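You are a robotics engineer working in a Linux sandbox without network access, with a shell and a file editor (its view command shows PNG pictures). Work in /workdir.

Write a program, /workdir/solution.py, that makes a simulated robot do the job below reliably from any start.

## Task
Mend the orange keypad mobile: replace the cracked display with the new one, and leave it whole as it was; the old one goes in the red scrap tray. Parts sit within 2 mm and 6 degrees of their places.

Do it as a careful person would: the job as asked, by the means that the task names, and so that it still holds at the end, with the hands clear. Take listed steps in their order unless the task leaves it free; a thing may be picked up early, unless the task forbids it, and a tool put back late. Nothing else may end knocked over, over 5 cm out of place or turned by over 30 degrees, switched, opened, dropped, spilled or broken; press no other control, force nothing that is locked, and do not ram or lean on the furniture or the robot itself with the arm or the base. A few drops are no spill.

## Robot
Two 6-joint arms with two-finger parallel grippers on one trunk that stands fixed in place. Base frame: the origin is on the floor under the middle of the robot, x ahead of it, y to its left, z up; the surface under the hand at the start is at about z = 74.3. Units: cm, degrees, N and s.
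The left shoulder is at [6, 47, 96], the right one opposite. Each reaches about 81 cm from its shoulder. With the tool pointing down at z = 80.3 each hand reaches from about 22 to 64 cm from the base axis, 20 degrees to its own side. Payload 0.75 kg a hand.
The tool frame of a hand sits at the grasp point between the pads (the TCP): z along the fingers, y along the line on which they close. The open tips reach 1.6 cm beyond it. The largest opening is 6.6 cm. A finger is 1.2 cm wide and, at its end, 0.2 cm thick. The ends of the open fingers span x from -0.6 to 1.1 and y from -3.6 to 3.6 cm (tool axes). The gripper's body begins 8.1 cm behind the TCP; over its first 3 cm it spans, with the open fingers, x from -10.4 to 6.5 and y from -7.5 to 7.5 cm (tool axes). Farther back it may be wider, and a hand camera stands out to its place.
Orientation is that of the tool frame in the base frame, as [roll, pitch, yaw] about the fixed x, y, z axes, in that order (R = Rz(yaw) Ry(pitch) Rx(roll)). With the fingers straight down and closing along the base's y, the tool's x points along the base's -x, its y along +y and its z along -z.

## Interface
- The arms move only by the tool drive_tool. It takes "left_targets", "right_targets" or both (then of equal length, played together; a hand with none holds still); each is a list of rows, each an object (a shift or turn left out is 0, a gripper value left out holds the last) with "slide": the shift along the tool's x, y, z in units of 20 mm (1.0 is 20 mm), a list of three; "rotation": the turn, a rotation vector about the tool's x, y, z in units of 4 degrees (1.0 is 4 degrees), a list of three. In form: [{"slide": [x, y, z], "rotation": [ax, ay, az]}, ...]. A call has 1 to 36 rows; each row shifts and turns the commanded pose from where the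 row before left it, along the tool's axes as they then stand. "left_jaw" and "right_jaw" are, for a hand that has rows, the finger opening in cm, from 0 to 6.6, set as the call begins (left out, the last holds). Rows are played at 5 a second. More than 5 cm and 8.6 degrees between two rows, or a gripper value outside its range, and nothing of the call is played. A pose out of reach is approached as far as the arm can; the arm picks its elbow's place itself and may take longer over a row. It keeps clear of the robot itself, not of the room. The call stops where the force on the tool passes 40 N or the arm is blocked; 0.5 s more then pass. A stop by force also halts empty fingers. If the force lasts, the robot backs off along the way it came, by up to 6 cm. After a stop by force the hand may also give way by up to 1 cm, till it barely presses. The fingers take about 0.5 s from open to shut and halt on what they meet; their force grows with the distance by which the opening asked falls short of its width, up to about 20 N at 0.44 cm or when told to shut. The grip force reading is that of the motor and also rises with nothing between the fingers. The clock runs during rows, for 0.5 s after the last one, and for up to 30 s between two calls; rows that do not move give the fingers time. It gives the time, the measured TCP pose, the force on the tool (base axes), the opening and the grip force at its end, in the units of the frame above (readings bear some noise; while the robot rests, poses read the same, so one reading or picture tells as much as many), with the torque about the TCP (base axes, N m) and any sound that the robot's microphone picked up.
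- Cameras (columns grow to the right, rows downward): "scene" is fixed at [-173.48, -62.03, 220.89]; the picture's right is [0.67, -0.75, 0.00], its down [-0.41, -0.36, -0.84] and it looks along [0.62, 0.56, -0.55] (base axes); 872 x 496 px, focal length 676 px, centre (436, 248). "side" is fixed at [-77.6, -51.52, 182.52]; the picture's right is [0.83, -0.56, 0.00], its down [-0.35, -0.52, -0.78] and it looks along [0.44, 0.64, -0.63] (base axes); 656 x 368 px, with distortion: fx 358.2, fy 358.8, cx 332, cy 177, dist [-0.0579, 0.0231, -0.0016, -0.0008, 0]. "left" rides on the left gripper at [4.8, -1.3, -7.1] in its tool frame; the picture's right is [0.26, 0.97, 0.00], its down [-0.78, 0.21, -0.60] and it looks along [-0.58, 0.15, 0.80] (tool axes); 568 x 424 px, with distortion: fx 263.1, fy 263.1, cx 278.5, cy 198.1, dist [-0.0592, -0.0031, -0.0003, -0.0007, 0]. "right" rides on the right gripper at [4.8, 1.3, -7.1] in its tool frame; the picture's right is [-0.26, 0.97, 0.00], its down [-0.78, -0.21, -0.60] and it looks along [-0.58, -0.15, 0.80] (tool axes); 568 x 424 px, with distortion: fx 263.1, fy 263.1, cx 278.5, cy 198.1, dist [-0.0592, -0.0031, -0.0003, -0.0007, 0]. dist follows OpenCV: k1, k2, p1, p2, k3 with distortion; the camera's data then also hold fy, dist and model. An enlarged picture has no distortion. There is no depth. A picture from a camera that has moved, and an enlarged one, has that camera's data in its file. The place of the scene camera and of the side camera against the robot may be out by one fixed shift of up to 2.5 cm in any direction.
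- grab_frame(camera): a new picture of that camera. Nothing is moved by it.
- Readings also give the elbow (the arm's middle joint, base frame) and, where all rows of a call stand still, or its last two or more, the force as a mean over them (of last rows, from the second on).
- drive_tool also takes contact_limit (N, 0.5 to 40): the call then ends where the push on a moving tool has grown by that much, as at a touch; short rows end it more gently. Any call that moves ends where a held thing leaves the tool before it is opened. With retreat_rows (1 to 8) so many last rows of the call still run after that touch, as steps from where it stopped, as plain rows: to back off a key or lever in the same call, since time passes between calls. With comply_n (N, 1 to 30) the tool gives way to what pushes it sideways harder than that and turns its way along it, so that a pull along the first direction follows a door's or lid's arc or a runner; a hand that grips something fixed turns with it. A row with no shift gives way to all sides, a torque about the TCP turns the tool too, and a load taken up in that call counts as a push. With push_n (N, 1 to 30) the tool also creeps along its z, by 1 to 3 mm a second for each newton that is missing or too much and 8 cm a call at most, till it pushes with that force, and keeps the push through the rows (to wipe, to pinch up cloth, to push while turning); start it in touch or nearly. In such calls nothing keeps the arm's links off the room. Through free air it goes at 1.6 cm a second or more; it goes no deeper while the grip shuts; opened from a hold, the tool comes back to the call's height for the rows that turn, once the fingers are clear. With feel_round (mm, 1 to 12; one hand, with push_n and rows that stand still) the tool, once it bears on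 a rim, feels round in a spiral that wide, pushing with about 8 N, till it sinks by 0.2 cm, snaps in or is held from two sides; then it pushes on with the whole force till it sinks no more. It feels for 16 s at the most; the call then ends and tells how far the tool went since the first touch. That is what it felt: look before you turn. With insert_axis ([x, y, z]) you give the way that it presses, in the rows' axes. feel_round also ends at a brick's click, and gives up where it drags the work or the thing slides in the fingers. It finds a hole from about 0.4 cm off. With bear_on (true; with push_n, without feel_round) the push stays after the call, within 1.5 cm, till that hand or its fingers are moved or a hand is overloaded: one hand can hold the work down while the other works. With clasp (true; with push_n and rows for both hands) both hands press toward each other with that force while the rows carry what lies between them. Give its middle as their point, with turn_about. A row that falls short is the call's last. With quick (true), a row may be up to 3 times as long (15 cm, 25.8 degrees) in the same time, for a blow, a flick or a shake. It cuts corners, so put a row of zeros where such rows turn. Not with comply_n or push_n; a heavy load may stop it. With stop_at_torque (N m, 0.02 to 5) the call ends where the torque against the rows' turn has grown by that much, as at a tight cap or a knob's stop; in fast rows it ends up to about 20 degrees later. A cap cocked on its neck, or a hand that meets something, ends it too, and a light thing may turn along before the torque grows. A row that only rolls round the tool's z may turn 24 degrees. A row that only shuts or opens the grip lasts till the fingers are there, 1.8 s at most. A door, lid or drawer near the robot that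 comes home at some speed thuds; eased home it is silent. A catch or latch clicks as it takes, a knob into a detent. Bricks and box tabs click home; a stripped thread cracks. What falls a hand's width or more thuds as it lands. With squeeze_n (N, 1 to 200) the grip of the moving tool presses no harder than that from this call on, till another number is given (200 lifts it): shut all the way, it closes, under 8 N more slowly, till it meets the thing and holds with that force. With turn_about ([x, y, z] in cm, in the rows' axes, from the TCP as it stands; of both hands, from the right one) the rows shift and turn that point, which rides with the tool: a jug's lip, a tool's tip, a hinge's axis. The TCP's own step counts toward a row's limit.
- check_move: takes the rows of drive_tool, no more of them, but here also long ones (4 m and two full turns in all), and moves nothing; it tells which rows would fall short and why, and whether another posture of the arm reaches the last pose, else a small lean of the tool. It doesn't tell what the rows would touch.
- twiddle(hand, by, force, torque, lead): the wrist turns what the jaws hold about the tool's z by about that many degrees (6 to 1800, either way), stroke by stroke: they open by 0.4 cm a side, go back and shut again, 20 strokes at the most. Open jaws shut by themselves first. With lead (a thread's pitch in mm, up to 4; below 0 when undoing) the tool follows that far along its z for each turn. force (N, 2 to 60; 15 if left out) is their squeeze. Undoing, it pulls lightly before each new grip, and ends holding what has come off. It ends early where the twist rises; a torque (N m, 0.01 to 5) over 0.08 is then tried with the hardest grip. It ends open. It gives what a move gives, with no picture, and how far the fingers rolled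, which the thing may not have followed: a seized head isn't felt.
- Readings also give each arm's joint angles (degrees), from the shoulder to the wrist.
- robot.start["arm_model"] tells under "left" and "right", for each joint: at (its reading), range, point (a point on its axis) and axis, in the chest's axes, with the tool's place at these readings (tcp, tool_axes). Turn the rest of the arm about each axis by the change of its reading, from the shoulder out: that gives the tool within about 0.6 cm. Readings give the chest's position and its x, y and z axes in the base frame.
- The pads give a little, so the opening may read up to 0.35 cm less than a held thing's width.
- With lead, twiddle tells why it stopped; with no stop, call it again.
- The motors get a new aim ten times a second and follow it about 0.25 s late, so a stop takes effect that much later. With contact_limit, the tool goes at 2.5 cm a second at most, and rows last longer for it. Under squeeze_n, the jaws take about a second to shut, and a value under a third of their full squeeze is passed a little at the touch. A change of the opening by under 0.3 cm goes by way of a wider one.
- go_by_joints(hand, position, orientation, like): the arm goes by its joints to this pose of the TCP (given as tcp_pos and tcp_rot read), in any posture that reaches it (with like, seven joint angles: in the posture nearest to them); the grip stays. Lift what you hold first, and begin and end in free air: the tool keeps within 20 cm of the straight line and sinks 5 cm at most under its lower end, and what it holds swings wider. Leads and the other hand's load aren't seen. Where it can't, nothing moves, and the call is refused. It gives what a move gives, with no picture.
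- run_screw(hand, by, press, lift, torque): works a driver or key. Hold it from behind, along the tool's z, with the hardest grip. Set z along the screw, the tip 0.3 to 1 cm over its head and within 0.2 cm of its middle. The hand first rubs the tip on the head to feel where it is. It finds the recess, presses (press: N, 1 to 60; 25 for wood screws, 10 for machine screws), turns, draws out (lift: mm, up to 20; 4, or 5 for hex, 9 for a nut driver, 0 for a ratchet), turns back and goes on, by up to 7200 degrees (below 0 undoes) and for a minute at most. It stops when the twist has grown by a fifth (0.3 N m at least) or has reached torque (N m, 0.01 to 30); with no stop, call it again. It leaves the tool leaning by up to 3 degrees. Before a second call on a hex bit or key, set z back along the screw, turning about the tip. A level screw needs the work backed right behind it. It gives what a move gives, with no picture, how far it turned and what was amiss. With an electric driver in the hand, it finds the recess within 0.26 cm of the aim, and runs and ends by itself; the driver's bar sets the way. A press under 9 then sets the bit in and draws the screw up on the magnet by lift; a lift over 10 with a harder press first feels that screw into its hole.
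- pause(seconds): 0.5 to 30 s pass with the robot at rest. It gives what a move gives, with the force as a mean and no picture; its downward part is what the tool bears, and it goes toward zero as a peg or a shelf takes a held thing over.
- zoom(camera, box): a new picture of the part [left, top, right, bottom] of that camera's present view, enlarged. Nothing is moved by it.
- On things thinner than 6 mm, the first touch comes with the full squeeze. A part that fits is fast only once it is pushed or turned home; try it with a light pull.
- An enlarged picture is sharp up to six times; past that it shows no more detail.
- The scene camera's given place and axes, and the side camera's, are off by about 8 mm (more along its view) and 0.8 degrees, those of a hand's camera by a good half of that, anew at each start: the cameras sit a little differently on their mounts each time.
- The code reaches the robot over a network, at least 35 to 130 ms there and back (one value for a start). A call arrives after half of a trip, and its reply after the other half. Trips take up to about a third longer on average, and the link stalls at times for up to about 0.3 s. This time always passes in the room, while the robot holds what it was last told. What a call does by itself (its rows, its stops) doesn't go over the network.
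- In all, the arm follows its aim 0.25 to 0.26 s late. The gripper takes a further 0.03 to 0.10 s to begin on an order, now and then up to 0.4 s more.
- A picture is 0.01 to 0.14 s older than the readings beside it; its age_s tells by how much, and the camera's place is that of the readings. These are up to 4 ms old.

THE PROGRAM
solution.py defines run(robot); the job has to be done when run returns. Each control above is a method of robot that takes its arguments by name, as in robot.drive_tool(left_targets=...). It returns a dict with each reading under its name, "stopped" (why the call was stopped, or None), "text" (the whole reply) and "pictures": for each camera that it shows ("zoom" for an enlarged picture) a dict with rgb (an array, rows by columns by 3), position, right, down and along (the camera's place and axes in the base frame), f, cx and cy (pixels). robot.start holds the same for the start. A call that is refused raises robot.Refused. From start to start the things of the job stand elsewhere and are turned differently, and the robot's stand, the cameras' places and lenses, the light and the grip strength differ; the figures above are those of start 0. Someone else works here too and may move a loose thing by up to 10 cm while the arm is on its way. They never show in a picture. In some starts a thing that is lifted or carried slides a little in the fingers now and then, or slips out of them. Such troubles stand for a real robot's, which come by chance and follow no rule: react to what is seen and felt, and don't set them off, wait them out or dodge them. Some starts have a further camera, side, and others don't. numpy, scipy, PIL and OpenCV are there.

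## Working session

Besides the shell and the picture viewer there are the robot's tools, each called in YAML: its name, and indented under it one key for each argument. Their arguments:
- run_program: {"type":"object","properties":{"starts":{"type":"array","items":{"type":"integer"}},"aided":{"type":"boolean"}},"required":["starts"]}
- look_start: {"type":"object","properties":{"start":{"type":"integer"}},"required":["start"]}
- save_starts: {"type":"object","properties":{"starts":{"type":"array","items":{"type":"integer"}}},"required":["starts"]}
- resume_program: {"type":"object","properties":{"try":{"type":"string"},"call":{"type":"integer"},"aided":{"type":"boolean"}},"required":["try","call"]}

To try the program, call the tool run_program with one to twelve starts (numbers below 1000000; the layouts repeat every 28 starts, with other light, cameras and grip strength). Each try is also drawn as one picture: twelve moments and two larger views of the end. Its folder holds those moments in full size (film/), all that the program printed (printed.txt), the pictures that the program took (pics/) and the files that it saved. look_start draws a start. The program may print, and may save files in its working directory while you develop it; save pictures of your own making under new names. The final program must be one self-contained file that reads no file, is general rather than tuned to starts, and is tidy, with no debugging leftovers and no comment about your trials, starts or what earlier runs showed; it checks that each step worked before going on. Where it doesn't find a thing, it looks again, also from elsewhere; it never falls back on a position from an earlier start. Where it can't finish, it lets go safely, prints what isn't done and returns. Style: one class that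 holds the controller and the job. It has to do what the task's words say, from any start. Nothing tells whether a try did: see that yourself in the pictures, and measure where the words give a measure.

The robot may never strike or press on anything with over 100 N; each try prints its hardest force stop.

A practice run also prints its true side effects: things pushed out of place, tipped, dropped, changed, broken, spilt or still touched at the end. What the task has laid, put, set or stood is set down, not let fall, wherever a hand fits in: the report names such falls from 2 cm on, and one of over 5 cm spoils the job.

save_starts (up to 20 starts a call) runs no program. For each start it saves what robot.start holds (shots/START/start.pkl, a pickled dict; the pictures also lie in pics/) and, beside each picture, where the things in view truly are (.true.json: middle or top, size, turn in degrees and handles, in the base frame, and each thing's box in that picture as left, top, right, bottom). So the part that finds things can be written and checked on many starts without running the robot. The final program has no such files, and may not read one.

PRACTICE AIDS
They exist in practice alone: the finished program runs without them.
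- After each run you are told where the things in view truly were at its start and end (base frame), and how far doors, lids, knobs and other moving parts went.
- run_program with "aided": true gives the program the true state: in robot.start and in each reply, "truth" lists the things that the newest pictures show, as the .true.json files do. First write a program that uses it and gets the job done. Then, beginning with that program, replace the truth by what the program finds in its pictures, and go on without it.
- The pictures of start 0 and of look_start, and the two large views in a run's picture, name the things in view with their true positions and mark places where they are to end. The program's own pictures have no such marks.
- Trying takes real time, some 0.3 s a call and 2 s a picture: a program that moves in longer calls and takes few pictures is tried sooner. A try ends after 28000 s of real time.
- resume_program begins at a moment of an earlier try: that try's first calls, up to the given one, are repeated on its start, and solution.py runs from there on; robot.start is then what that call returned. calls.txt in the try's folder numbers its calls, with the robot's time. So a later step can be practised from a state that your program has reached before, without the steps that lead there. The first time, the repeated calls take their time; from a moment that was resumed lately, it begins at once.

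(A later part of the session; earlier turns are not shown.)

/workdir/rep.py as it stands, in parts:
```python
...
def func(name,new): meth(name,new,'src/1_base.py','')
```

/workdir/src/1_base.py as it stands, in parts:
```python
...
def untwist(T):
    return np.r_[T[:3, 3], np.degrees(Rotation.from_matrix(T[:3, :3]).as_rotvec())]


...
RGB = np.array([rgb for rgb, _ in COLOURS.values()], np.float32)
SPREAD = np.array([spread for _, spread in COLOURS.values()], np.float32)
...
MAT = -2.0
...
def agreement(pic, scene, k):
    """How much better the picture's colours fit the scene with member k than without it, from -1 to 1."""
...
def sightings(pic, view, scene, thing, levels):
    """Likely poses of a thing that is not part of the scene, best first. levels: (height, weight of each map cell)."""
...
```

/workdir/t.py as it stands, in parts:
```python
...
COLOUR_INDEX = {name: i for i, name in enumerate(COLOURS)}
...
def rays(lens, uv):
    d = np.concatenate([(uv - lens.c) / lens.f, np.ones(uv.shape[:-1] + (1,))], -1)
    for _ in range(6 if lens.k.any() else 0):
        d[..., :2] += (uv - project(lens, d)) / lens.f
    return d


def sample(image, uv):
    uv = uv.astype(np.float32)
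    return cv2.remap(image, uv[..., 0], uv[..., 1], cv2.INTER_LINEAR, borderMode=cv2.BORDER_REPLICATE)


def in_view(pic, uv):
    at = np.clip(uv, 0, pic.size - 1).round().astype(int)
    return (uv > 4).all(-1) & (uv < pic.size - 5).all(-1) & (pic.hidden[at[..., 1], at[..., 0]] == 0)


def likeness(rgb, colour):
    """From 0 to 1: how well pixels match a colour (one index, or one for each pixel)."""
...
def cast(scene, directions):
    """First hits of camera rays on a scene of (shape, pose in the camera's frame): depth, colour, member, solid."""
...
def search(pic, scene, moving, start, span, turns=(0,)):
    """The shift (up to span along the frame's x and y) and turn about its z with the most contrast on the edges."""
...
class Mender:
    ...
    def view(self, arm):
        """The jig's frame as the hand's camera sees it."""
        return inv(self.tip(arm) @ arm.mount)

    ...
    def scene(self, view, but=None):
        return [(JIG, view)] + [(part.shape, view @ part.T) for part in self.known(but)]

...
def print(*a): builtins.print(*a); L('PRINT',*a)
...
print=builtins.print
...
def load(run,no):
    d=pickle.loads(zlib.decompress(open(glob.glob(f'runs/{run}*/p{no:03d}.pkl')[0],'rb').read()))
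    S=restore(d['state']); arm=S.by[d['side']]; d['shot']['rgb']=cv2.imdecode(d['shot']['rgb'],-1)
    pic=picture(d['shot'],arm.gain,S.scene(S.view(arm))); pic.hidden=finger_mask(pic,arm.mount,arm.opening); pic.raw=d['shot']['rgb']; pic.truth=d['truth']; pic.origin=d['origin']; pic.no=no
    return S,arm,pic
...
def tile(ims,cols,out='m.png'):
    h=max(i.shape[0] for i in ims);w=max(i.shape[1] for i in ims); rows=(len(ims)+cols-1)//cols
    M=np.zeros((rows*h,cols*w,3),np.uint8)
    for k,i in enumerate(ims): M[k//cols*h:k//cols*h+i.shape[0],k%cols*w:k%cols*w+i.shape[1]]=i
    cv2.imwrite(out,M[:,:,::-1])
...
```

```bash
cd /workdir && cat src/dev.py src/off.py sm.py lg.sh build.sh off.sh rep.py
```

```text
# ================= development wrapper
import pickle,time,builtins,traceback
np.set_printoptions(precision=2,suppress=True,linewidth=220)
def L(*a):
    with open('log.txt','a') as f: builtins.print(*a,file=f)
def print(*a): builtins.print(*a); L('PRINT',*a)
WORDS=(('cover','back cover'),('frame','middle frame'),('board','main board'),('battery','battery'),('speaker','speaker'),('camera','camera module'),('old','cracked'),('new','new display'),('shell','front shell'),('tray','scrap tray'))
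class Spy:
    def __init__(s,r): s.r=r; s.start=r.start; s.Refused=r.Refused; s.n=0; s.last=r.start; s.time=0; s.truth=r.start.get('truth'); s.shot=None
    def __getattr__(s,name):
        f=getattr(s.r,name)
        def call(**k):
            s.n+=1; r=f(**k); s.time=r.get('time',s.time)
            if name in ('grab_frame','zoom'): s.shot=list(r['pictures'].values())[0]; s.truth=r.get('truth')
            else: s.last=r
            extra=[l[:250] for l in r['text'].split('\n') if l.startswith(('heard','stopped','row')) ]
            if r.get('stopped') or extra: L('  !',s.time,r.get('stopped'),extra)
            return r
        return call
def overlay(pic,scene,moving,text):
    im=np.clip(pic.rgb,0,255).astype(np.uint8).copy()
    for c in cv2.findContours(pic.hidden,cv2.RETR_LIST,cv2.CHAIN_APPROX_SIMPLE)[0]: cv2.polylines(im,[c],True,(120,120,0))
    e=visible_edges(pic,scene,moving)
    if len(e.X):
        r,found,_=edge_offsets(pic,e,2)
        for uv,g in zip(e.uv,found&(abs(r)<1)): cv2.circle(im,tuple(int(v) for v in uv.round()),1,(0,255,0) if g else (255,0,255),-1)
    cv2.putText(im,text,(3,14),0,.5,(255,255,0)); return im
class Dev(Mender):
    def __init__(s,robot):
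        s.nv=0; s.moves=[]; s.origin=None; super().__init__(Spy(robot))
        t=s.true().get('shell'); s.origin=t and t['centre']
    def true(s):
        tr=s.robot.truth; out={}
        for t in (tr.get('things',[]) if isinstance(tr,dict) else tr or []):
            for key,word in WORDS:
                if 'centre' in t and word in t['name']: out[key]=t
        return out
    def T(s,name):
        t=s.true().get(name); o=s.origin
        if not t or not o: return ''
        return f"TRUE {o[1]-t['centre'][1]:.1f},{t['centre'][0]-o[0]:.1f} z{t['foot_top_z'][0]-76.3:.1f}..{t['foot_top_z'][1]-76.3:.1f} y{t['yaw']+90:.0f} t{t.get('tilt')}"
    def state(s): return dict(estimate=s.estimate,covariance=s.covariance,arms=[{k:(v.name if k=='held' and v else v) for k,v in vars(a).items()} for a in s.arms],active=s.active and s.active.side,
        parts={n:dict(T=p.T,place=p.place,**({'grip':{**vars(p.grip),'arm':p.grip.arm.side}} if hasattr(p,'grip') else {})) for n,p in s.parts.items()},ribs=s.ribs.astype('f2'),clutter=s.clutter.astype('f2'),mat_seen=s.mat_seen,off_mat=s.off_mat,clicks=s.clicks)
    def photograph(s,arm,box=None):
        pic=super().photograph(arm,box); s.nv+=1; pic.no=s.nv; shot=dict(s.robot.shot); shot['rgb']=cv2.imencode('.png',shot['rgb'])[1]
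        import zlib; open(f'p{s.nv:03d}.pkl','wb').write(zlib.compress(pickle.dumps(dict(shot=shot,side=arm.side,state=s.state(),truth=s.true(),origin=s.origin)),1))
        return pic
    def save(s,pic,scene,moving,tag): cv2.imwrite(f'v{pic.no:03d}{tag}.jpg',overlay(pic,scene,moving,f'{pic.no} {tag}')[:,:,::-1])
    def fix(s,arm,pic,span=None,guess=None):
        before=s.tip(arm); ok=super().fix(arm,pic,span,guess); sc=s.scene(s.view(arm)); mv=[0]+[i+1 for i,p in enumerate(s.known()) if p.place=='seat']
        e=visible_edges(pic,sc,mv); n=0
        if len(e.X): r,f,_=edge_offsets(pic,e,2); n=int((f&(abs(r)<1)).sum())
        L(f'   p{pic.no} fix',arm.side[0],'ok' if ok else 'FAILED',f'{n}/{len(e.X)} jump',gap(before,s.tip(arm)),'tip',s.tip(arm)[:3,3]); s.save(pic,sc,mv,'fix'); return ok
    def measure(s,arm,pic,part,*a,**k):
        f=super().measure(arm,pic,part,*a,**k); sc=s.scene(s.view(arm),but=part)
        L(f'   p{pic.no} see {part.name}','ok' if f.good else 'BAD',f'sh{f.share:.2f} n{f.count} col{f.colours:.2f}',untwist(f.pose),'d',untwist(inv(part.T)@f.pose),s.T(part.name)); s.save(pic,sc+[(part.shape,f.T)],[len(sc)],part.name); return f
    def calibrate(s,arm):
        m=arm.mount; ok=super().calibrate(arm); L('mount',arm.side,ok,arm.mount[:3,3]-m[:3,3]); return ok
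    def glide(s,arm,goals,step=1.5,opening=None):
        q0=arm.q; super().glide(arm,goals,step,opening); e=gap(goals[-1],s.tip(arm))
        s.moves.append((arm.side,step,bool(arm.held),q0,s.joints(arm,goals[-1]),arm.q,inverse(arm,arm.aim),e))
    def play(s,arm,commands,opening=None):
        q0=arm.q; super().play(arm,commands,opening)
        if len(commands)==1: s.steps.append((arm.side,commands[0]-q0-sag(q0),arm.q-q0))
        if s.verbose and arm.held: L('      ->',untwist(inv(arm.held.seat)@arm.held.T),'did',arm.q-q0,'F',s.robot.last[arm.side+'_force'][2])
    steps=[]
    verbose=False
    def insert(s,arm):
        L('  insert',s.robot.time); s.verbose=True
        try: return super().insert(arm)
        finally: s.verbose=False
    def pick(s,part,grip):
        L(f'== pick {part.name} from {part.place} t={s.robot.time} call {s.robot.n} cpu {time.process_time():.0f}',grip.arm.side,'at',grip.T[:3,3],'dir %.0f lean %.0f cost %.1f'%(heading(grip.T),np.degrees(np.arcsin(grip.T[2,0])),grip.cost))
        ok=super().pick(part,grip); a=grip.arm
        if ok: L('  held w',a.opening,'grasp off',untwist(grip.T@a.grasp),'clicks',s.clicks)
        return ok
    def relax(s,arm,opening=None,rows=3):
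        super().relax(arm,opening,rows)
        if opening==0: L('  shut w',arm.opening,'tip',s.tip(arm)[:3,3])
    def settle(s,arm,goal,*a,**k):
        n=s.robot.n; m=super().settle(arm,goal,*a,**k); L('     settle',s.robot.n-n,gap(goal,s.tip(arm))); return m
    def carry(s,arm,goal): L('  carry to',untwist(goal)); super().carry(arm,goal)
    def let_go(s,arm,place): L('  let go',untwist(arm.held.T),'F',s.robot.last[arm.side+'_force']); super().let_go(arm,place)
    def bear_down(s,arm,d): super().bear_down(arm,d); L('  bear',d,'tip',s.tip(arm)[:3,3],'F',s.robot.last[arm.side+'_force'],'clicks',s.clicks)
    def dump(s):
        for a in s.arms: L(a.side,'leads',a.leads[0],a.leads[1])
        pickle.dump(s.steps,open('steps.pkl','wb'))
        L('END t',s.robot.time,'calls',s.robot.n,'pics',s.nv,'cpu %.0f'%time.process_time(),'jig',s.estimate[:4]); pickle.dump((s.moves,s.state()),open('moves.pkl','wb'))
def run(robot):
    S=Dev(robot)
    try: S.work()
    except Exception: print(traceback.format_exc())
    finally: S.dump()
import zlib,glob,sys
def L(*a): builtins.print(*a)
print=builtins.print
def restore(st,start=0):
    d=pickle.load(open(f'shots/{start}/start.pkl','rb'))
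    S=Mender(Record(start=d,Refused=ValueError)); S.estimate=st['estimate']; S.covariance=st['covariance']
    for a,b in zip(S.arms,st['arms']): a.__dict__.update(b); a.held=a.held and S.parts[a.held]
    by={a.side:a for a in S.arms}; S.active=by.get(st['active']); S.by=by
    for n,p in st['parts'].items():
        S.parts[n].__dict__.update(p)
        if 'grip' in p: S.parts[n].grip=Record(**{**p['grip'],'arm':by[p['grip']['arm']]})
    S.clutter=st['clutter'].astype('f4'); S.ribs=st.get('ribs',st['clutter']*np.nan).astype('f4'); S.mat_seen=st['mat_seen']; S.off_mat=st.get('off_mat',S.off_mat); S.clicks=st['clicks']
    return S
def load(run,no):
    d=pickle.loads(zlib.decompress(open(glob.glob(f'runs/{run}*/p{no:03d}.pkl')[0],'rb').read()))
    S=restore(d['state']); arm=S.by[d['side']]; d['shot']['rgb']=cv2.imdecode(d['shot']['rgb'],-1)
    pic=picture(d['shot'],arm.gain,S.scene(S.view(arm))); pic.hidden=finger_mask(pic,arm.mount,arm.opening); pic.raw=d['shot']['rgb']; pic.truth=d['truth']; pic.origin=d['origin']; pic.no=no
    return S,arm,pic
def final(run): 
    m,st=pickle.load(open(glob.glob(f'runs/{run}*/moves.pkl')[0],'rb')); return restore(st),m
def rect(pic,T,z,xr,yr,s=80,step=1):
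    xs=np.arange(xr[0],xr[1],1/s); ys=np.arange(yr[1],yr[0],-1/s)
    im=np.clip(sample(pic.rgb,project(pic,apply(T,np.stack([*np.meshgrid(xs,ys),np.full((len(ys),len(xs)),z)],-1)))),0,255).astype('u1')
    for x in np.arange(np.ceil(xr[0]),xr[1],step):
        u=int(round((x-xr[0])*s)); im[::6,min(u,im.shape[1]-1)]=(255,0,0); cv2.putText(im,f'{x:g}',(u+2,11),0,.4,(255,255,0))
    for y in np.arange(np.ceil(yr[0]+1e-6),yr[1],step):
        v=int(round((yr[1]-y)*s)); im[min(v,len(im)-1),::6]=(255,0,0); cv2.putText(im,f'{y:g}',(2,v-2),0,.4,(255,255,0))
    return im
def tile(ims,cols,out='m.png'):
    h=max(i.shape[0] for i in ims);w=max(i.shape[1] for i in ims); rows=(len(ims)+cols-1)//cols
    M=np.zeros((rows*h,cols*w,3),np.uint8)
    for k,i in enumerate(ims): M[k//cols*h:k//cols*h+i.shape[0],k%cols*w:k%cols*w+i.shape[1]]=i
    cv2.imwrite(out,M[:,:,::-1])
def mapimg(S,extra=(),s=2,text=''):
    H=S.heights(extra=extra,surroundings=False); im=np.zeros(H.shape+(3,),'u1'); c=np.fmax(S.clutter,S.ribs)
    im[np.isnan(c)]=(40,40,40); im[c<.3]=(60,110,170); im[c>=.3]=(150,60,60); im[S.off_mat>0]//=2
    m=H>MAT+.05; im[m]=np.clip(120+(H[m,None]+2)*30,0,255)
    im=cv2.resize(im[::-1],None,fx=s,fy=s,interpolation=0); cv2.putText(im,text,(3,14),0,.5,(255,255,0)); return im
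def residuals(pic,S,arm,part,T):
    """mean outward residual (cm) of each solid's edges, by side, with xy/yaw refitted at the known height"""
    view=S.view(arm); others=S.scene(view,but=part); k=len(others)
    f=refine(pic,others+[(part.shape,view@T)],[k],view@T,(.2,.2,.001,.01,.01,2),(6,4,2)); sc=others+[(part.shape,f.T)]
    e=visible_edges(pic,sc,[k]); r,found,_=edge_offsets(pic,e,5); P=apply(inv(f.T),e.X); sh=part.shape
    i=norm(P[:,None]-sh.points[None],axis=2).argmin(1); out=np.cross(sh.directions[i],[0,0,1.])
    px=((project(pic,e.X+1e-3*out@f.T[:3,:3].T)-e.uv)*e.normal).sum(1)*1e3; d=r/px; res={}
    for o in np.unique(sh.owners[i]):
        for name,v in (('+x',(1,0,0)),('-x',(-1,0,0)),('+y',(0,1,0)),('-y',(0,-1,0))):
            m=(sh.owners[i]==o)&(out@np.array(v)>.7)&found
            if m.sum()>1: res[f'{o}{name}']=round(float(np.median(d[m])),3)
    return res,overlay(pic,sc,[k],str(pic.no))
import sys,glob,re
for d in sorted(glob.glob(f'runs/{sys.argv[1]}*'),key=lambda d:d):
    out=[];cur=None
    for l in open(d+'/log.txt'):
        if l.startswith('== pick'):
            w=l.split(); m=re.search(r'(left|right).*dir (\S+) lean (\S+) cost (\S+)',l)
            cur=[f'{w[2][:4]}<{w[4][0]} {m[1][0]}{m[3]}'+(f' c{m[4]}' if float(m[4])>3 else ''),0,0,False,'']; out.append(cur)
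        elif cur is None:
            if 'PRINT' in l or 'False' in l: out.append([l.strip()[:60],0,0,False,''])
        elif l.startswith('  insert'): cur[3]=True
        elif 'settle' in l: cur[2 if cur[3] else 1]+=1
        elif 'PRINT Try' in l or 'PRINT Back' in l or 'PRINT Not' in l: cur[4]+=' !'+l.split(': ',1)[1].strip()[:45]
        elif 'heard' in l: cur[4]+=' '+re.search(r"heard: ([^']*)",l)[1]
        elif l.startswith('END'): out.append([' '.join(l.split()[:9]),0,0,False,''])
    print(d[5:],' | '.join(c[0]+(f' s{c[1]}' if c[1]>2 else '')+(f' in{c[2]}' if c[3] else '')+c[4] for c in out))
# sh lg.sh RUN : compact log
grep -E '^==|PRINT|END|  !' runs/$1*/log.txt | sed 's/  */ /g' | cut -c1-170
# sh build.sh [final | extra.py]
if [ "$1" = final ]; then cat src/1_base.py src/2_class.py > solution.py; else cat src/1_base.py src/2_class.py src/dev.py $1 > solution.py; fi
python3 -m py_compile solution.py
cat src/1_base.py src/2_class.py src/dev.py src/off.py > t.py; cat >> t.py; python3 t.py
def rep(f,a,b,n=1):
    f='src/'+{1:'1_base.py',2:'2_class.py',3:'dev.py'}[f]; s=open(f).read(); assert s.count(a)>=1,('missing',a); assert n==0 or s.count(a)==n,('count',s.count(a),a); open(f,'w').write(s.replace(a,b))
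def meth(name,new,f='src/2_class.py',ind='    '):
    import re
    s=open(f).read(); m=re.search(r'^%sdef %s\(.*?(?=^%s(def |@|# ---)|^\S|\Z)'%(ind,name,ind),s,re.S|re.M) if ind else re.search(r'^def %s\(.*?\n(?=^\S)'%name,s,re.S|re.M)
    old=m.group(0); tail=old[len(old.rstrip('\n')):]
    open(f,'w').write(s[:m.start()]+(new.strip('\n')+tail if new else '')+s[m.end():])
def func(name,new): meth(name,new,'src/1_base.py','')
```

```bash
cd /workdir && sed -n 308,340p src/1_base.py; grep -v -e '->' runs/031_start11/log.txt | sed 's/  */ /g' | awk '/p0?4[0-9] /||/p5[0-9] /||/PRINT/' | cut -c1-220 | head -70
```

```text
def cast(scene, directions):
    """First hits of camera rays on a scene of (shape, pose in the camera's frame): depth, colour, member, solid."""
    depth = np.full(len(directions), 1e6)
    colour, member, solid = (np.full(len(directions), -1) for _ in range(3))
    for k, (form, T) in enumerate(scene):
        origin = (-T[:3, 3] @ T[:3, :3]).astype(np.float32)
        v = (directions @ T[:3, :3]).astype(np.float32)
        v[np.abs(v) < 1e-7] = 1e-7
        a, b = (form.low - origin) / v, (form.high - origin) / v
        index = np.flatnonzero(np.minimum(a, b).max(1) <= np.maximum(a, b).min(1))
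        v = v[index]
        enter = np.full((len(index), len(form.lo)), -1e9, np.float32)
        leave = -enter
        for axis in range(3):
            a, b = ((bound[:, axis] - origin[axis]).astype(np.float32) / v[:, axis, None] for bound in (form.lo, form.hi))
            near = np.minimum(a, b)
            enter, leave = np.maximum(enter, near), np.minimum(leave, np.maximum(a, b))
        hit, on_side, r = (enter <= leave) & (enter > 0), (enter > near).astype(int), form.round
        offset = 2 * (origin[:2] + enter[:, r, None] * v[:, None, :2]) - (form.lo + form.hi)[r, :2]
        hit[:, r] &= ((offset / (form.hi - form.lo)[r, :2]) ** 2).sum(-1) <= 1
        enter = np.where(hit, enter - 1e-5 * np.arange(len(form.lo)), 1e6)
        first = enter.argmin(1)
        t = enter[np.arange(len(first)), first]
        nearer = t < depth[index] - 1e-4
        index, first = index[nearer], first[nearer]
        depth[index], member[index], solid[index] = t[nearer], k, first
        colour[index] = form.colour[first, on_side[nearer, first]]
    return depth, colour, member, solid


def moved(scene, moving, motion):
 p40 see frame ok sh0.93 n293 col0.73 [ 7.62 8.54 -1.96 0.3 -0.05 -0.29] d [-0.03 0.01 0.22 0.25 0.18 0.1 ] TRUE 7.6,8.5 z-2.0..-0.6 y0 t0
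 p41 fix r ok 359/435 jump [-0.04 0. 0.02 0.17 -0.12 0. ] tip [ 1.13 -0.5 2.89]
 p41 see board ok sh0.86 n139 col0.44 [-0.01 0.01 0.98 -0.04 0.07 0.12] d [-0.01 0.01 0.08 -0.04 0.07 0.12] TRUE 0.0,0.0 z0.9..1.3 y0 t0
 p42 see board ok sh0.85 n101 col0.51 [-0.14 0.16 1.77 0.17 0.4 -0.34] d [-0.06 0.05 0.15 -0.33 0.22 -0.3 ] TRUE -0.1,0.2 z1.6..2.1 y0 t1
PRINT Trying again: the main board slipped out of the fingers.
 p43 fix r ok 706/829 jump [-0.03 0. -0.09 -0.06 -0.13 -0.37] tip [-1.25 -5.21 9.37]
 p44 see board BAD sh0.38 n64 col0.41 [ 0.88 -4.6 0.38 0.02 0.05 -0.96] d [-0.87 0.65 2.38 0.02 0.05 -0.96] TRUE 1.2,-5.1 z-1.1..1.0 y-1 t20
 p44 see board ok sh0.47 n61 col0.47 [ 1.03 -4.65 0.06 -11.79 3.71 -1.23] d [ -0.72 0.6 2.06 -11.79 3.71 -1.23] TRUE 1.2,-5.1 z-1.1..1.0 y-1 t20
 p44 see board BAD sh0.38 n86 col0.19 [ 0.82 -4.44 0.95 0.27 0.11 179.66] d [ -0.93 0.81 2.95 0.27 0.11 179.66] TRUE 1.2,-5.1 z-1.1..1.0 y-1 t20
 p44 see board ok sh0.47 n69 col0.27 [ 1.04 -4.65 0.02 14.11 -14.05 -178.84] d [ -0.71 0.6 2.02 14.11 -14.05 -178.84] TRUE 1.2,-5.1 z-1.1..1.0 y-1 t20
 p45 fix r ok 730/804 jump [ 0.44 0.28 -0.04 0.04 -0.31 0.21] tip [ 2.28 -3.76 4.75]
 p46 see board BAD sh0.28 n38 col-0.02 [ 1.34 -4.47 0.77 -0.01 -0.04 -0.21] d [ 0.26 0.04 0.75 11.78 -3.72 1.02] TRUE 1.2,-5.1 z-1.1..1.0 y-1 t20
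 p46 see board ok sh0.79 n93 col0.18 [ 1.22 -4.98 -0.16 18.66 -0.64 -0.35] d [ 0.22 -0.28 -0.27 30.46 -4.1 1.42] TRUE 1.2,-5.1 z-1.1..1.0 y-1 t20
 p47 fix r ok 707/777 jump [ 0.37 -0.43 -0.06 -0.83 -0.25 -0.22] tip [ 2.3 -5.02 4.59]
 p48 see board BAD sh0.42 n71 col0.28 [ 1.26 -5.22 0.48 0.21 0.17 0.43] d [ 0.04 -0.02 0.68 -18.45 0.88 0.74] TRUE 1.2,-5.1 z-1.1..1.0 y-1 t20
 p48 see board ok sh0.57 n100 col0.31 [ 1.2 -5.1 -0.17 19.75 -0.47 -0.13] d [-0.02 -0.11 0.03 1.09 0.2 0.19] TRUE 1.2,-5.1 z-1.1..1.0 y-1 t20
 p49 see board ok sh0.82 n127 col0.14 [ 0.41 -4.68 1.48 20.32 0.17 0.27] d [-0.02 0.08 -0. -0.26 -0.59 0.58] TRUE 0.4,-4.7 z0.7..2.7 y0 t20
 p50 fix r ok 38/48 jump [ 0.46 0.04 0.05 0.18 -0.44 -0.5 ] tip [ 1.85 -15.62 1.02]
 p51 see board BAD sh0.48 n74 col0.01 [ 0.58 -15.57 0.78 0.37 0.75 -0.27] d [ 0.01 0.03 0.01 -0.69 -0.23 0.14] TRUE 0.1,-15.6 z0.5..1.2 y0 t1
 p51 see board BAD sh0.50 n81 col-0.04 [ 0.65 -14.96 0.95 1.12 -0.32 -0.36] d [ 0.07 0.64 0.18 0.06 -1.3 0.06] TRUE 0.1,-15.6 z0.5..1.2 y0 t1
 p52 see board BAD sh0.89 n164 col0.10 [ 0.65 -15.42 -1.85 0.03 -0.17 0.66] d [ 0.07 0.17 -0.03 0.2 -0. 0.66] TRUE 0.1,-15.4 z-2.0..-1.6 y1 t0
PRINT Trying again: the main board does not lie where it was set down.
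 p53 fix r ok 382/481 jump [-0.43 0.06 -0.04 -0.41 0.5 0.79] tip [ 2.12 -17.17 9.18]
 p54 fix r ok 274/374 jump [-0.05 0.02 -0.03 0.03 0.03 -0.09] tip [ 4.46 -18.82 16.73]
 p55 fix r ok 454/501 jump [ 0. -0. -0.03 -0.02 -0.04 0.02] tip [ 7.63 -15.58 14.95]
 p56 fix l ok 603/642 jump [-0.04 -0. -0.21 -0.03 -0.04 0.07] tip [ -8.94 -11.8 14.39]
 p57 fix r ok 157/161 jump [-0.49 0.22 0.1 0.2 0.6 -0.08] tip [13.28 -7.28 15.09]
 p58 fix l ok 815/919 jump [-0.1 -0.16 0.03 0.01 -0.36 0.16] tip [-8.68 7.13 14.66]
 p59 fix r ok 254/308 jump [ 0. -0.11 -0.14 -0.01 -0.21 -0.3 ] tip [14.05 7.44 15.28]
PRINT Trying again: the main board is nowhere to be seen.
PRINT Trying again: the main board is nowhere to be seen.
PRINT Trying again: the main board is nowhere to be seen.
PRINT Trying again: the main board is nowhere to be seen.
PRINT Trying again: the main board is nowhere to be seen.
PRINT Trying again: the main board is nowhere to be seen.
PRINT Trying again: the main board is nowhere to be seen.
PRINT Not finished: the main board is nowhere to be seen. Not in place: cracked display, new display, main board, middle frame, camera module, speaker, battery, back cover.
```

```bash
cd /workdir && sh off.sh <<'E'
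ims=[]
for no in (50,51,52,53,54,55):
    S,arm,pic=load('031_start11',no); print(no,pic.gain)
    im=np.clip(pic.rgb,0,255).astype('u1'); cv2.putText(im,str(no),(3,14),0,.5,(255,255,0)); ims.append(im)
tile(ims,3)
E
```

```text
50 [1.33 1.37 1.4 ]
51 [1.18 1.2  1.25]
52 [1.04 1.07 1.11]
53 [1.18 1.21 1.27]
54 [1.13 1.16 1.22]
55 [1.13 1.17 1.23]
```

View /workdir/m.png

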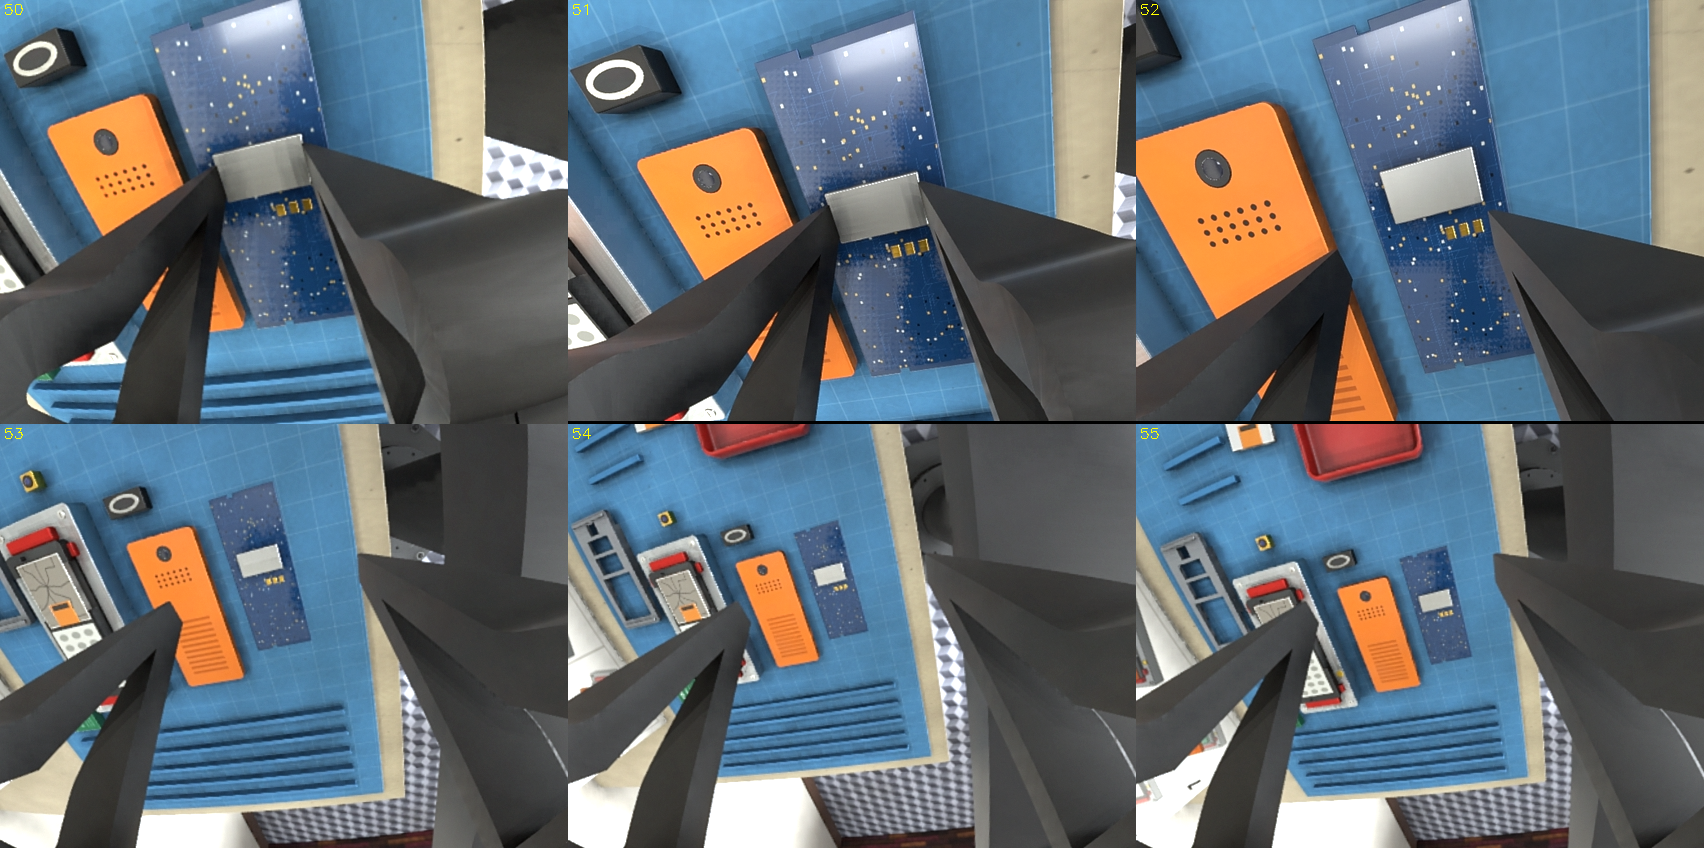

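```bash
cd /workdir && sh off.sh <<'E'
import re
for d in sorted(glob.glob('runs/03[01]*')):
    run=d[5:]
    nos=sorted({int(m[1]) for l in open(d+'/log.txt') for m in [re.search(r'p(\d+) see board ok',l)] if m})
    if '11' in run: nos+=[51,52]
    for no in nos:
        S,arm,pic=load(run,no); b=S.parts['board']; view=S.view(arm)
        sc=S.scene(view,but=b)+[(b.shape,view@b.T)]
        uv=np.stack(np.meshgrid(*(np.arange(0.5,n,4) for n in pic.size)),-1).reshape(-1,2); uv=uv[in_view(pic,uv)]
        _,col,mem,_=cast(sc,rays(pic,uv)); rgb=sample(pic.rgb,uv[None])[0] if len(uv)<32000 else None
        nv=rgb[col==COLOUR_INDEX['navy']]; mt=rgb[col==0]
        if len(nv)<50: continue
        o=np.argsort(nv.sum(1)); q=lambda a: np.median(nv[o[int(len(o)*a):int(len(o)*(a+.1))]],0).round().astype(int)
        print(run[4:],no,b.place,q(.1),q(.45),q(.8),'mat',np.median(mt,0).round() if len(mt) else '', 'lk %.2f %.2f'%(likeness(nv,COLOUR_INDEX['navy']).mean(),likeness(nv,0).mean()))
E
```

```text
start0 41 seat [30 59 98] [ 59  82 120] [135 150 177] mat [ 80. 129. 167.] lk 0.58 0.43
start0 42 hand [26 51 84] [ 65  86 123] [155 168 189] mat [ 80. 128. 164.] lk 0.51 0.38
start0 44 hand [28 54 86] [ 70  93 129] [163 175 194] mat [ 84. 135. 165.] lk 0.50 0.39
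start0 45 mat [30 55 89] [ 62  82 118] [136 147 169] mat [ 82. 134. 163.] lk 0.56 0.39
start0 60 mat [37 58 87] [ 55  77 112] [127 132 149] mat [ 84. 136. 171.] lk 0.69 0.47
start0 61 hand [37 55 82] [ 59  82 119] [ 77 104 141] mat [ 86. 138. 173.] lk 0.69 0.55
start0 62 hand [35 55 86] [ 56  86 128] [ 65 106 163] mat [ 74. 118. 150.] lk 0.70 0.60
start0 63 hand [36 62 98] [ 62  95 143] [ 71 116 180] mat [ 67. 112. 147.] lk 0.61 0.64
start0 64 hand [36 61 96] [ 63 100 148] [ 71 119 186] mat [ 68. 115. 150.] lk 0.55 0.65
start0 65 hand [38 61 92] [ 66 105 153] [ 72 121 187] mat [ 71. 122. 156.] lk 0.50 0.65
start0 66 hand [39 58 88] [ 70 107 158] [ 74 120 184] mat [ 74. 122. 156.] lk 0.45 0.63
start0 67 hand [29 49 77] [ 66 105 158] [ 71 114 175] mat [ 74. 122. 157.] lk 0.48 0.61
start0 68 hand [22 44 71] [ 64 102 158] [ 68 111 170] mat [ 76. 124. 160.] lk 0.51 0.59
start0 69 hand [36 44 64] [ 61  98 150] [ 65 106 162] mat [ 78. 125. 160.] lk 0.55 0.57
start0 70 hand [32 44 66] [ 64 102 157] [ 68 110 168] mat [ 77. 125. 161.] lk 0.52 0.60
start0 71 loose [31 55 90] [ 60  98 151] [ 65 107 163] mat [ 78. 127. 163.] lk 0.65 0.60
start11 41 seat [ 51  79 121] [ 82 106 147] [ 84 114 163] mat [ 77. 124. 161.] lk 0.49 0.77
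start11 42 hand [34 57 89] [ 75  96 132] [ 76 103 147] mat [ 77. 124. 159.] lk 0.60 0.68
start11 44 lost [ 49  70 104] [ 55  76 110] [ 63  83 117] mat [ 81. 131. 169.] lk 0.86 0.61
start11 46 loose [ 53  72 103] [ 76  93 121] [204 129  78] mat [ 80. 129. 167.] lk 0.45 0.46
start11 48 loose [ 32  66 109] [ 62  86 124] [101 118 151] mat [ 81. 131. 165.] lk 0.66 0.59
start11 49 hand [ 32  63 100] [ 86 106 139] [152 169 198] mat [ 94. 147. 178.] lk 0.39 0.44
start11 51 hand [28 59 97] [ 90 108 139] [125 141 173] mat [ 85. 134. 160.] lk 0.37 0.47
start11 52 mat [ 32  65 106] [ 77 100 132] [131 145 171] mat [ 81. 132. 165.] lk 0.48 0.50
start16 41 seat [41 56 84] [ 53  85 131] [117 134 164] mat [ 77. 126. 163.] lk 0.59 0.47
start16 42 hand [39 54 79] [ 55  84 125] [ 61 106 168] mat [ 77. 125. 160.] lk 0.66 0.56
start16 44 hand [25 37 54] [ 53  74 106] [ 52  82 127] mat [ 87. 138. 164.] lk 0.77 0.46
start16 45 mat [25 37 58] [ 53  72 104] [ 52  81 125] mat [ 86. 137. 166.] lk 0.75 0.45
start16 59 mat [29 42 65] [ 54  76 112] [ 56  84 128] mat [ 84. 134. 166.] lk 0.74 0.47
start16 60 hand [22 34 51] [ 47  74 115] [ 51  81 127] mat [ 83. 135. 162.] lk 0.75 0.46
start16 62 hand [37 52 76] [ 54  84 125] [ 61 107 171] mat [ 78. 126. 162.] lk 0.65 0.53
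start16 63 hand [39 53 80] [ 56  85 126] [ 63 109 174] mat [ 76. 123. 160.] lk 0.64 0.55
start16 64 hand [41 56 81] [ 57  86 127] [ 64 110 172] mat [ 76. 125. 160.] lk 0.64 0.57
start16 65 loose [43 60 87] [ 53  85 130] [134 146 171] mat [ 79. 125. 160.] lk 0.62 0.45
start3 41 seat [24 50 82] [ 47  73 111] [100 116 147] mat [ 81. 131. 170.] lk 0.66 0.46
start3 42 hand [24 42 67] [ 49  74 112] [106 120 149] mat [ 81. 132. 170.] lk 0.60 0.43
start3 44 hand [26 41 65] [ 51  74 111] [105 117 145] mat [ 83. 133. 164.] lk 0.59 0.42
start3 45 mat [23 46 76] [ 39  66 103] [ 89 105 134] mat [ 82. 133. 166.] lk 0.67 0.42
start3 58 mat [23 48 81] [ 51  74 112] [102 113 137] mat [ 82. 131. 165.] lk 0.63 0.47
start3 60 mat [24 50 83] [ 44  70 106] [ 88 105 134] mat [ 82. 133. 165.] lk 0.69 0.44
start3 61 hand [23 41 64] [ 48  71 108] [ 93 108 138] mat [ 82. 132. 165.] lk 0.62 0.42
start3 63 hand [24 39 61] [ 47  70 105] [ 97 111 140] mat [ 81. 130. 169.] lk 0.59 0.40
start3 64 hand [25 39 58] [ 45  69 105] [ 94 108 136] mat [ 81. 130. 168.] lk 0.61 0.40
start3 65 loose [24 44 71] [ 39  64 101] [ 85 100 132] mat [ 81. 131. 169.] lk 0.68 0.40
start5 40 seat [24 51 87] [ 66  80 110] [187 188 202] mat [ 81. 131. 169.] lk 0.48 0.27
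start5 41 hand [20 43 75] [ 70  86 119] [204 204 216] mat [ 81. 130. 169.] lk 0.41 0.24
start5 43 hand [21 51 90] [ 78 101 141] [208 219 235] mat [ 93. 157. 187.] lk 0.43 0.34
start5 44 mat [26 53 92] [ 62  83 117] [196 203 221] mat [ 90. 151. 176.] lk 0.47 0.29
start5 67 mat [ 28  60 102] [ 58  83 121] [151 164 188] mat [ 94. 158. 181.] lk 0.53 0.40
start5 68 hand [20 49 86] [ 75  99 137] [210 221 237] mat [ 90. 153. 182.] lk 0.41 0.32
start5 70 hand [20 43 74] [ 74  88 119] [199 201 212] mat [ 81. 130. 169.] lk 0.40 0.24
start5 71 hand [22 44 74] [ 70  85 118] [199 201 212] mat [ 81. 130. 168.] lk 0.42 0.25
start5 72 loose [24 50 85] [ 54  70 102] [153 160 180] mat [ 80. 131. 169.] lk 0.51 0.29
```

```bash
cd /workdir && sh off.sh <<'E'
ims=[]
for run,no in (('031_start11',53),('031_start11',55),('031_start11',51),('031_start5',66),('031_start3',57),('031_start16',58),('030_start0',59),('030_start0',62)):
    S,arm,pic=load(run,no)
    g=cv2.GaussianBlur(pic.rgb,(0,0),1); h=(g[...,2]-g[...,1])/np.maximum(g[...,2]-g[...,0],1)
    im=cv2.applyColorMap(np.clip((h-.3)/.35*255,0,255).astype('u1'),cv2.COLORMAP_JET)[:,:,::-1].copy(); im[g[...,2]-g[...,0]<20]=0
    ims+=[cv2.resize(np.clip(pic.rgb,0,255).astype('u1'),None,fx=.7,fy=.7),cv2.resize(im,None,fx=.7,fy=.7)]
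tile(ims,4)
E
```

```text
(no output)
```

View /workdir/m.png

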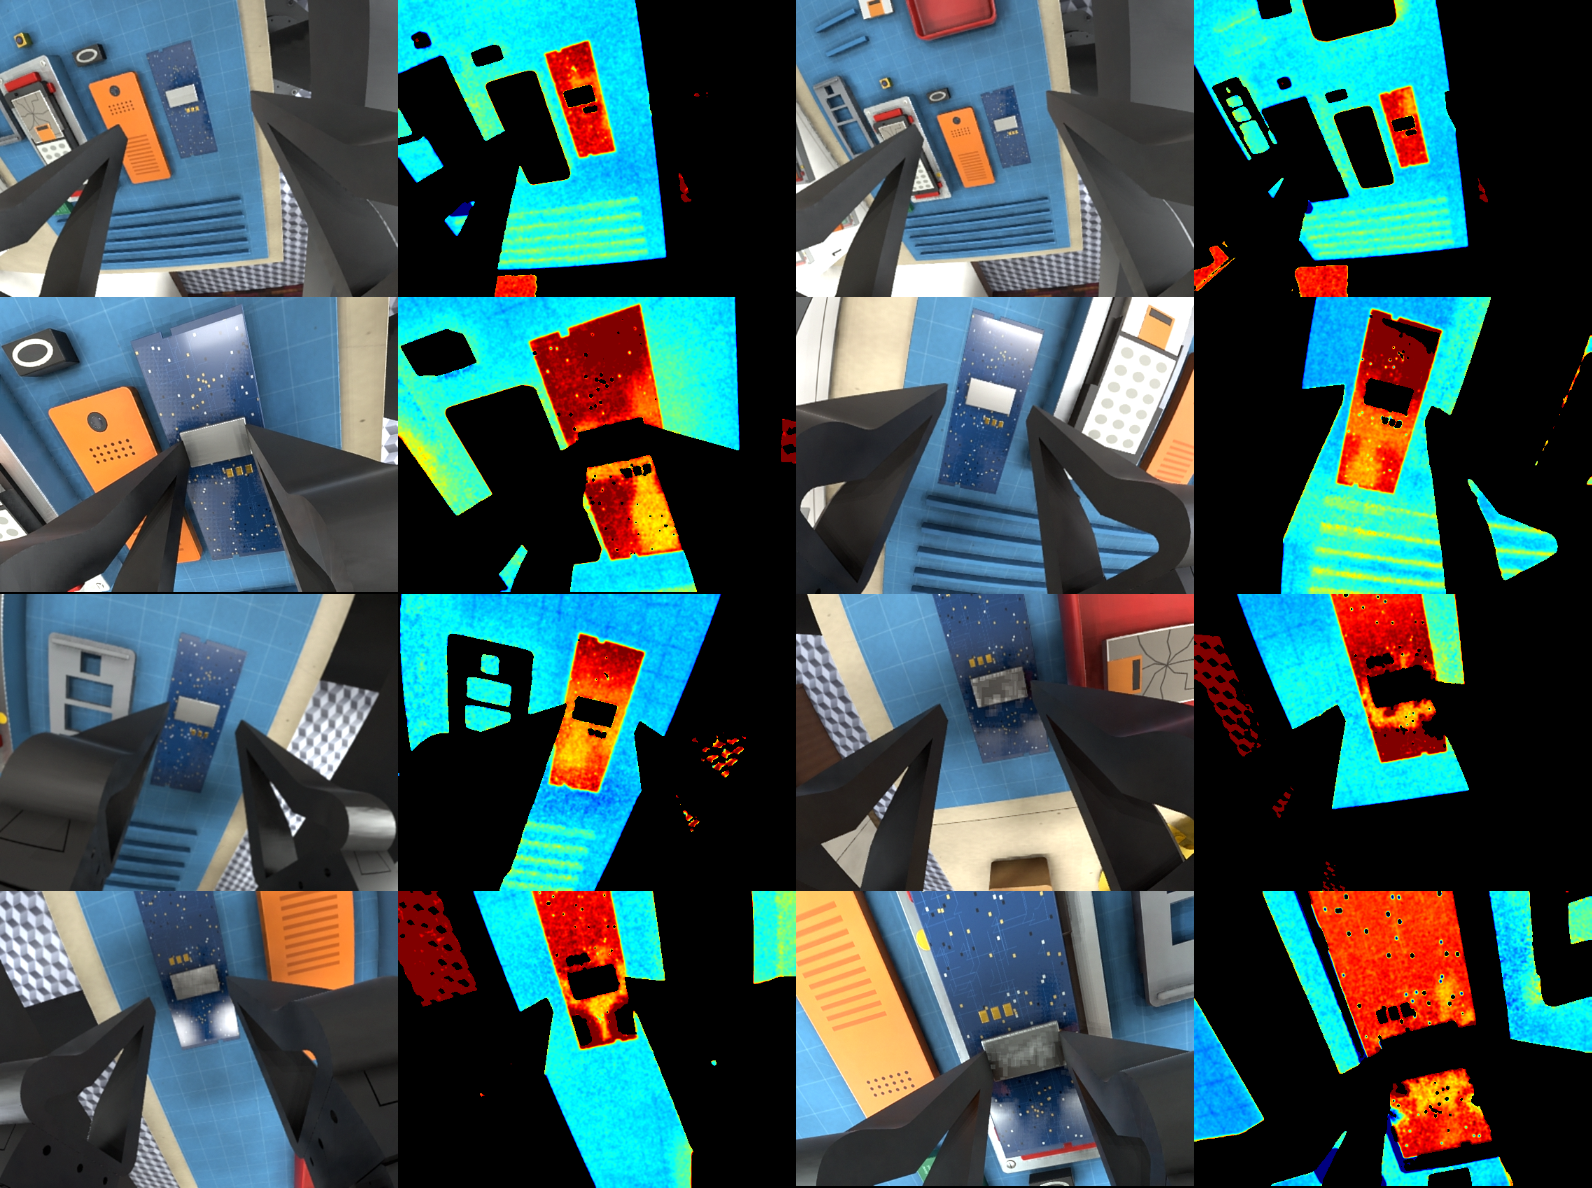

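```bash
cd /workdir && sed -n 296,308p src/1_base.py && python3 - <<'E'
from rep import *
func('likeness','''
def likeness(rgb, colour):
    """From 0 to 1: how well pixels match a colour (one index, or one for each pixel)."""
    mean = RGB[colour]
    length = norm(mean, axis=-1)
    scale = (rgb * mean).sum(-1) / length ** 2
    hue_error = norm(rgb - scale[..., None] * mean, axis=-1) / (7 + 0.05 * norm(rgb, axis=-1))
    brightness_error = (scale - 1) / (SPREAD[colour] * 0.6 + 0.08 + 12 / length)
    match = np.exp(-0.5 * (hue_error ** 2 + brightness_error ** 2))
    # Glare can make the main board as bright as the mat, but its blue stays the more violet one.
    red, green, blue = np.moveaxis(rgb, -1, 0)
    violet = np.clip(((red + blue) / 2 - green) / 4, 0, 1) * np.clip((blue - red) / 15 - 1, 0, 1)
    return np.select([np.equal(colour, COLOUR_INDEX['navy']), np.equal(colour, COLOUR_INDEX['mat'])],
                     [np.maximum(0.7 * match, violet), match * (1 - violet)], match)
''')
E
sh off.sh <<'E'
import re
for d in sorted(glob.glob('runs/03[01]*')):
    run=d[5:]
    nos=sorted({int(m[1]) for l in open(d+'/log.txt') for m in [re.search(r'p(\d+) see board ok',l)] if m})
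    if '11' in run: nos+=[51,52]
    out=[]
    for no in nos:
        S,arm,pic=load(run,no); b=S.parts['board']; view=S.view(arm)
        sc=S.scene(view,but=b)+[(b.shape,view@b.T)]
        out.append(f'{no}{b.place[0]}:{agreement(pic,sc,len(sc)-1):.2f}')
    print(run,*out)
for no in range(53,60):
    S,arm,pic=load('031_start11',no); b=S.parts['board']; view=S.view(arm)
    print(no,[untwist(T).round(1) for T in sightings(pic,view,S.scene(view),b,[(MAT,1-S.off_mat*.5)])])
E
```

```text
    at = np.clip(uv, 0, pic.size - 1).round().astype(int)
    return (uv > 4).all(-1) & (uv < pic.size - 5).all(-1) & (pic.hidden[at[..., 1], at[..., 0]] == 0)


def likeness(rgb, colour):
    """From 0 to 1: how well pixels match a colour (one index, or one for each pixel)."""
    mean = RGB[colour]
    length = norm(mean, axis=-1)
    scale = (rgb * mean).sum(-1) / length ** 2
    hue_error = norm(rgb - scale[..., None] * mean, axis=-1) / (7 + 0.05 * norm(rgb, axis=-1))
    brightness_error = (scale - 1) / (SPREAD[colour] * 0.6 + 0.08 + 12 / length)
    return (1 / (1 + ((hue_error ** 2 + brightness_error ** 2) / 3) ** 2)).astype(np.float32)

030_start0 41s:0.85 42h:0.76 44h:0.81 45m:0.87 60m:0.77 61h:0.79 62h:0.79 63h:0.83 64h:0.82 65h:0.76 66h:0.74 67h:0.73 68h:0.72 69h:0.69 70h:0.75 71l:0.81
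031_start11 41s:0.88 42h:0.82 44l:0.90 46l:0.62 48l:0.85 49h:0.74 51h:0.87 52m:0.83
031_start16 41s:0.76 42h:0.78 44h:0.76 45m:0.76 59m:0.78 60h:0.73 62h:0.79 63h:0.80 64h:0.78 65l:0.70
031_start3 41s:0.84 42h:0.80 44h:0.83 45m:0.85 58m:0.65 60m:0.74 61h:0.81 63h:0.77 64h:0.77 65l:0.84
031_start5 40s:0.71 41h:0.66 43h:0.80 44m:0.79 67m:0.86 68h:0.76 70h:0.64 71h:0.59 72l:0.69
53 [array([  0.8, -15.5,  -2. ,   0. ,   0. ,   0. ])]
54 [array([  0.2, -15.5,  -2. ,   0. ,   0. ,   0. ])]
55 [array([  0.2, -15.5,  -2. ,   0. ,   0. ,   0. ])]
56 [array([  0. , -15.2,  -2. ,   0. ,   0. ,   0. ])]
57 [array([  0.8, -15.5,  -2. ,   0. ,   0. ,   0. ]), array([  1. , -13.8,  -2. ,   0. ,   0. , 150. ])]
58 [array([  0., -15.,  -2.,   0.,   0.,   0.])]
59 [array([  0.2, -15.5,  -2. ,   0. ,   0. ,   0. ])]
```

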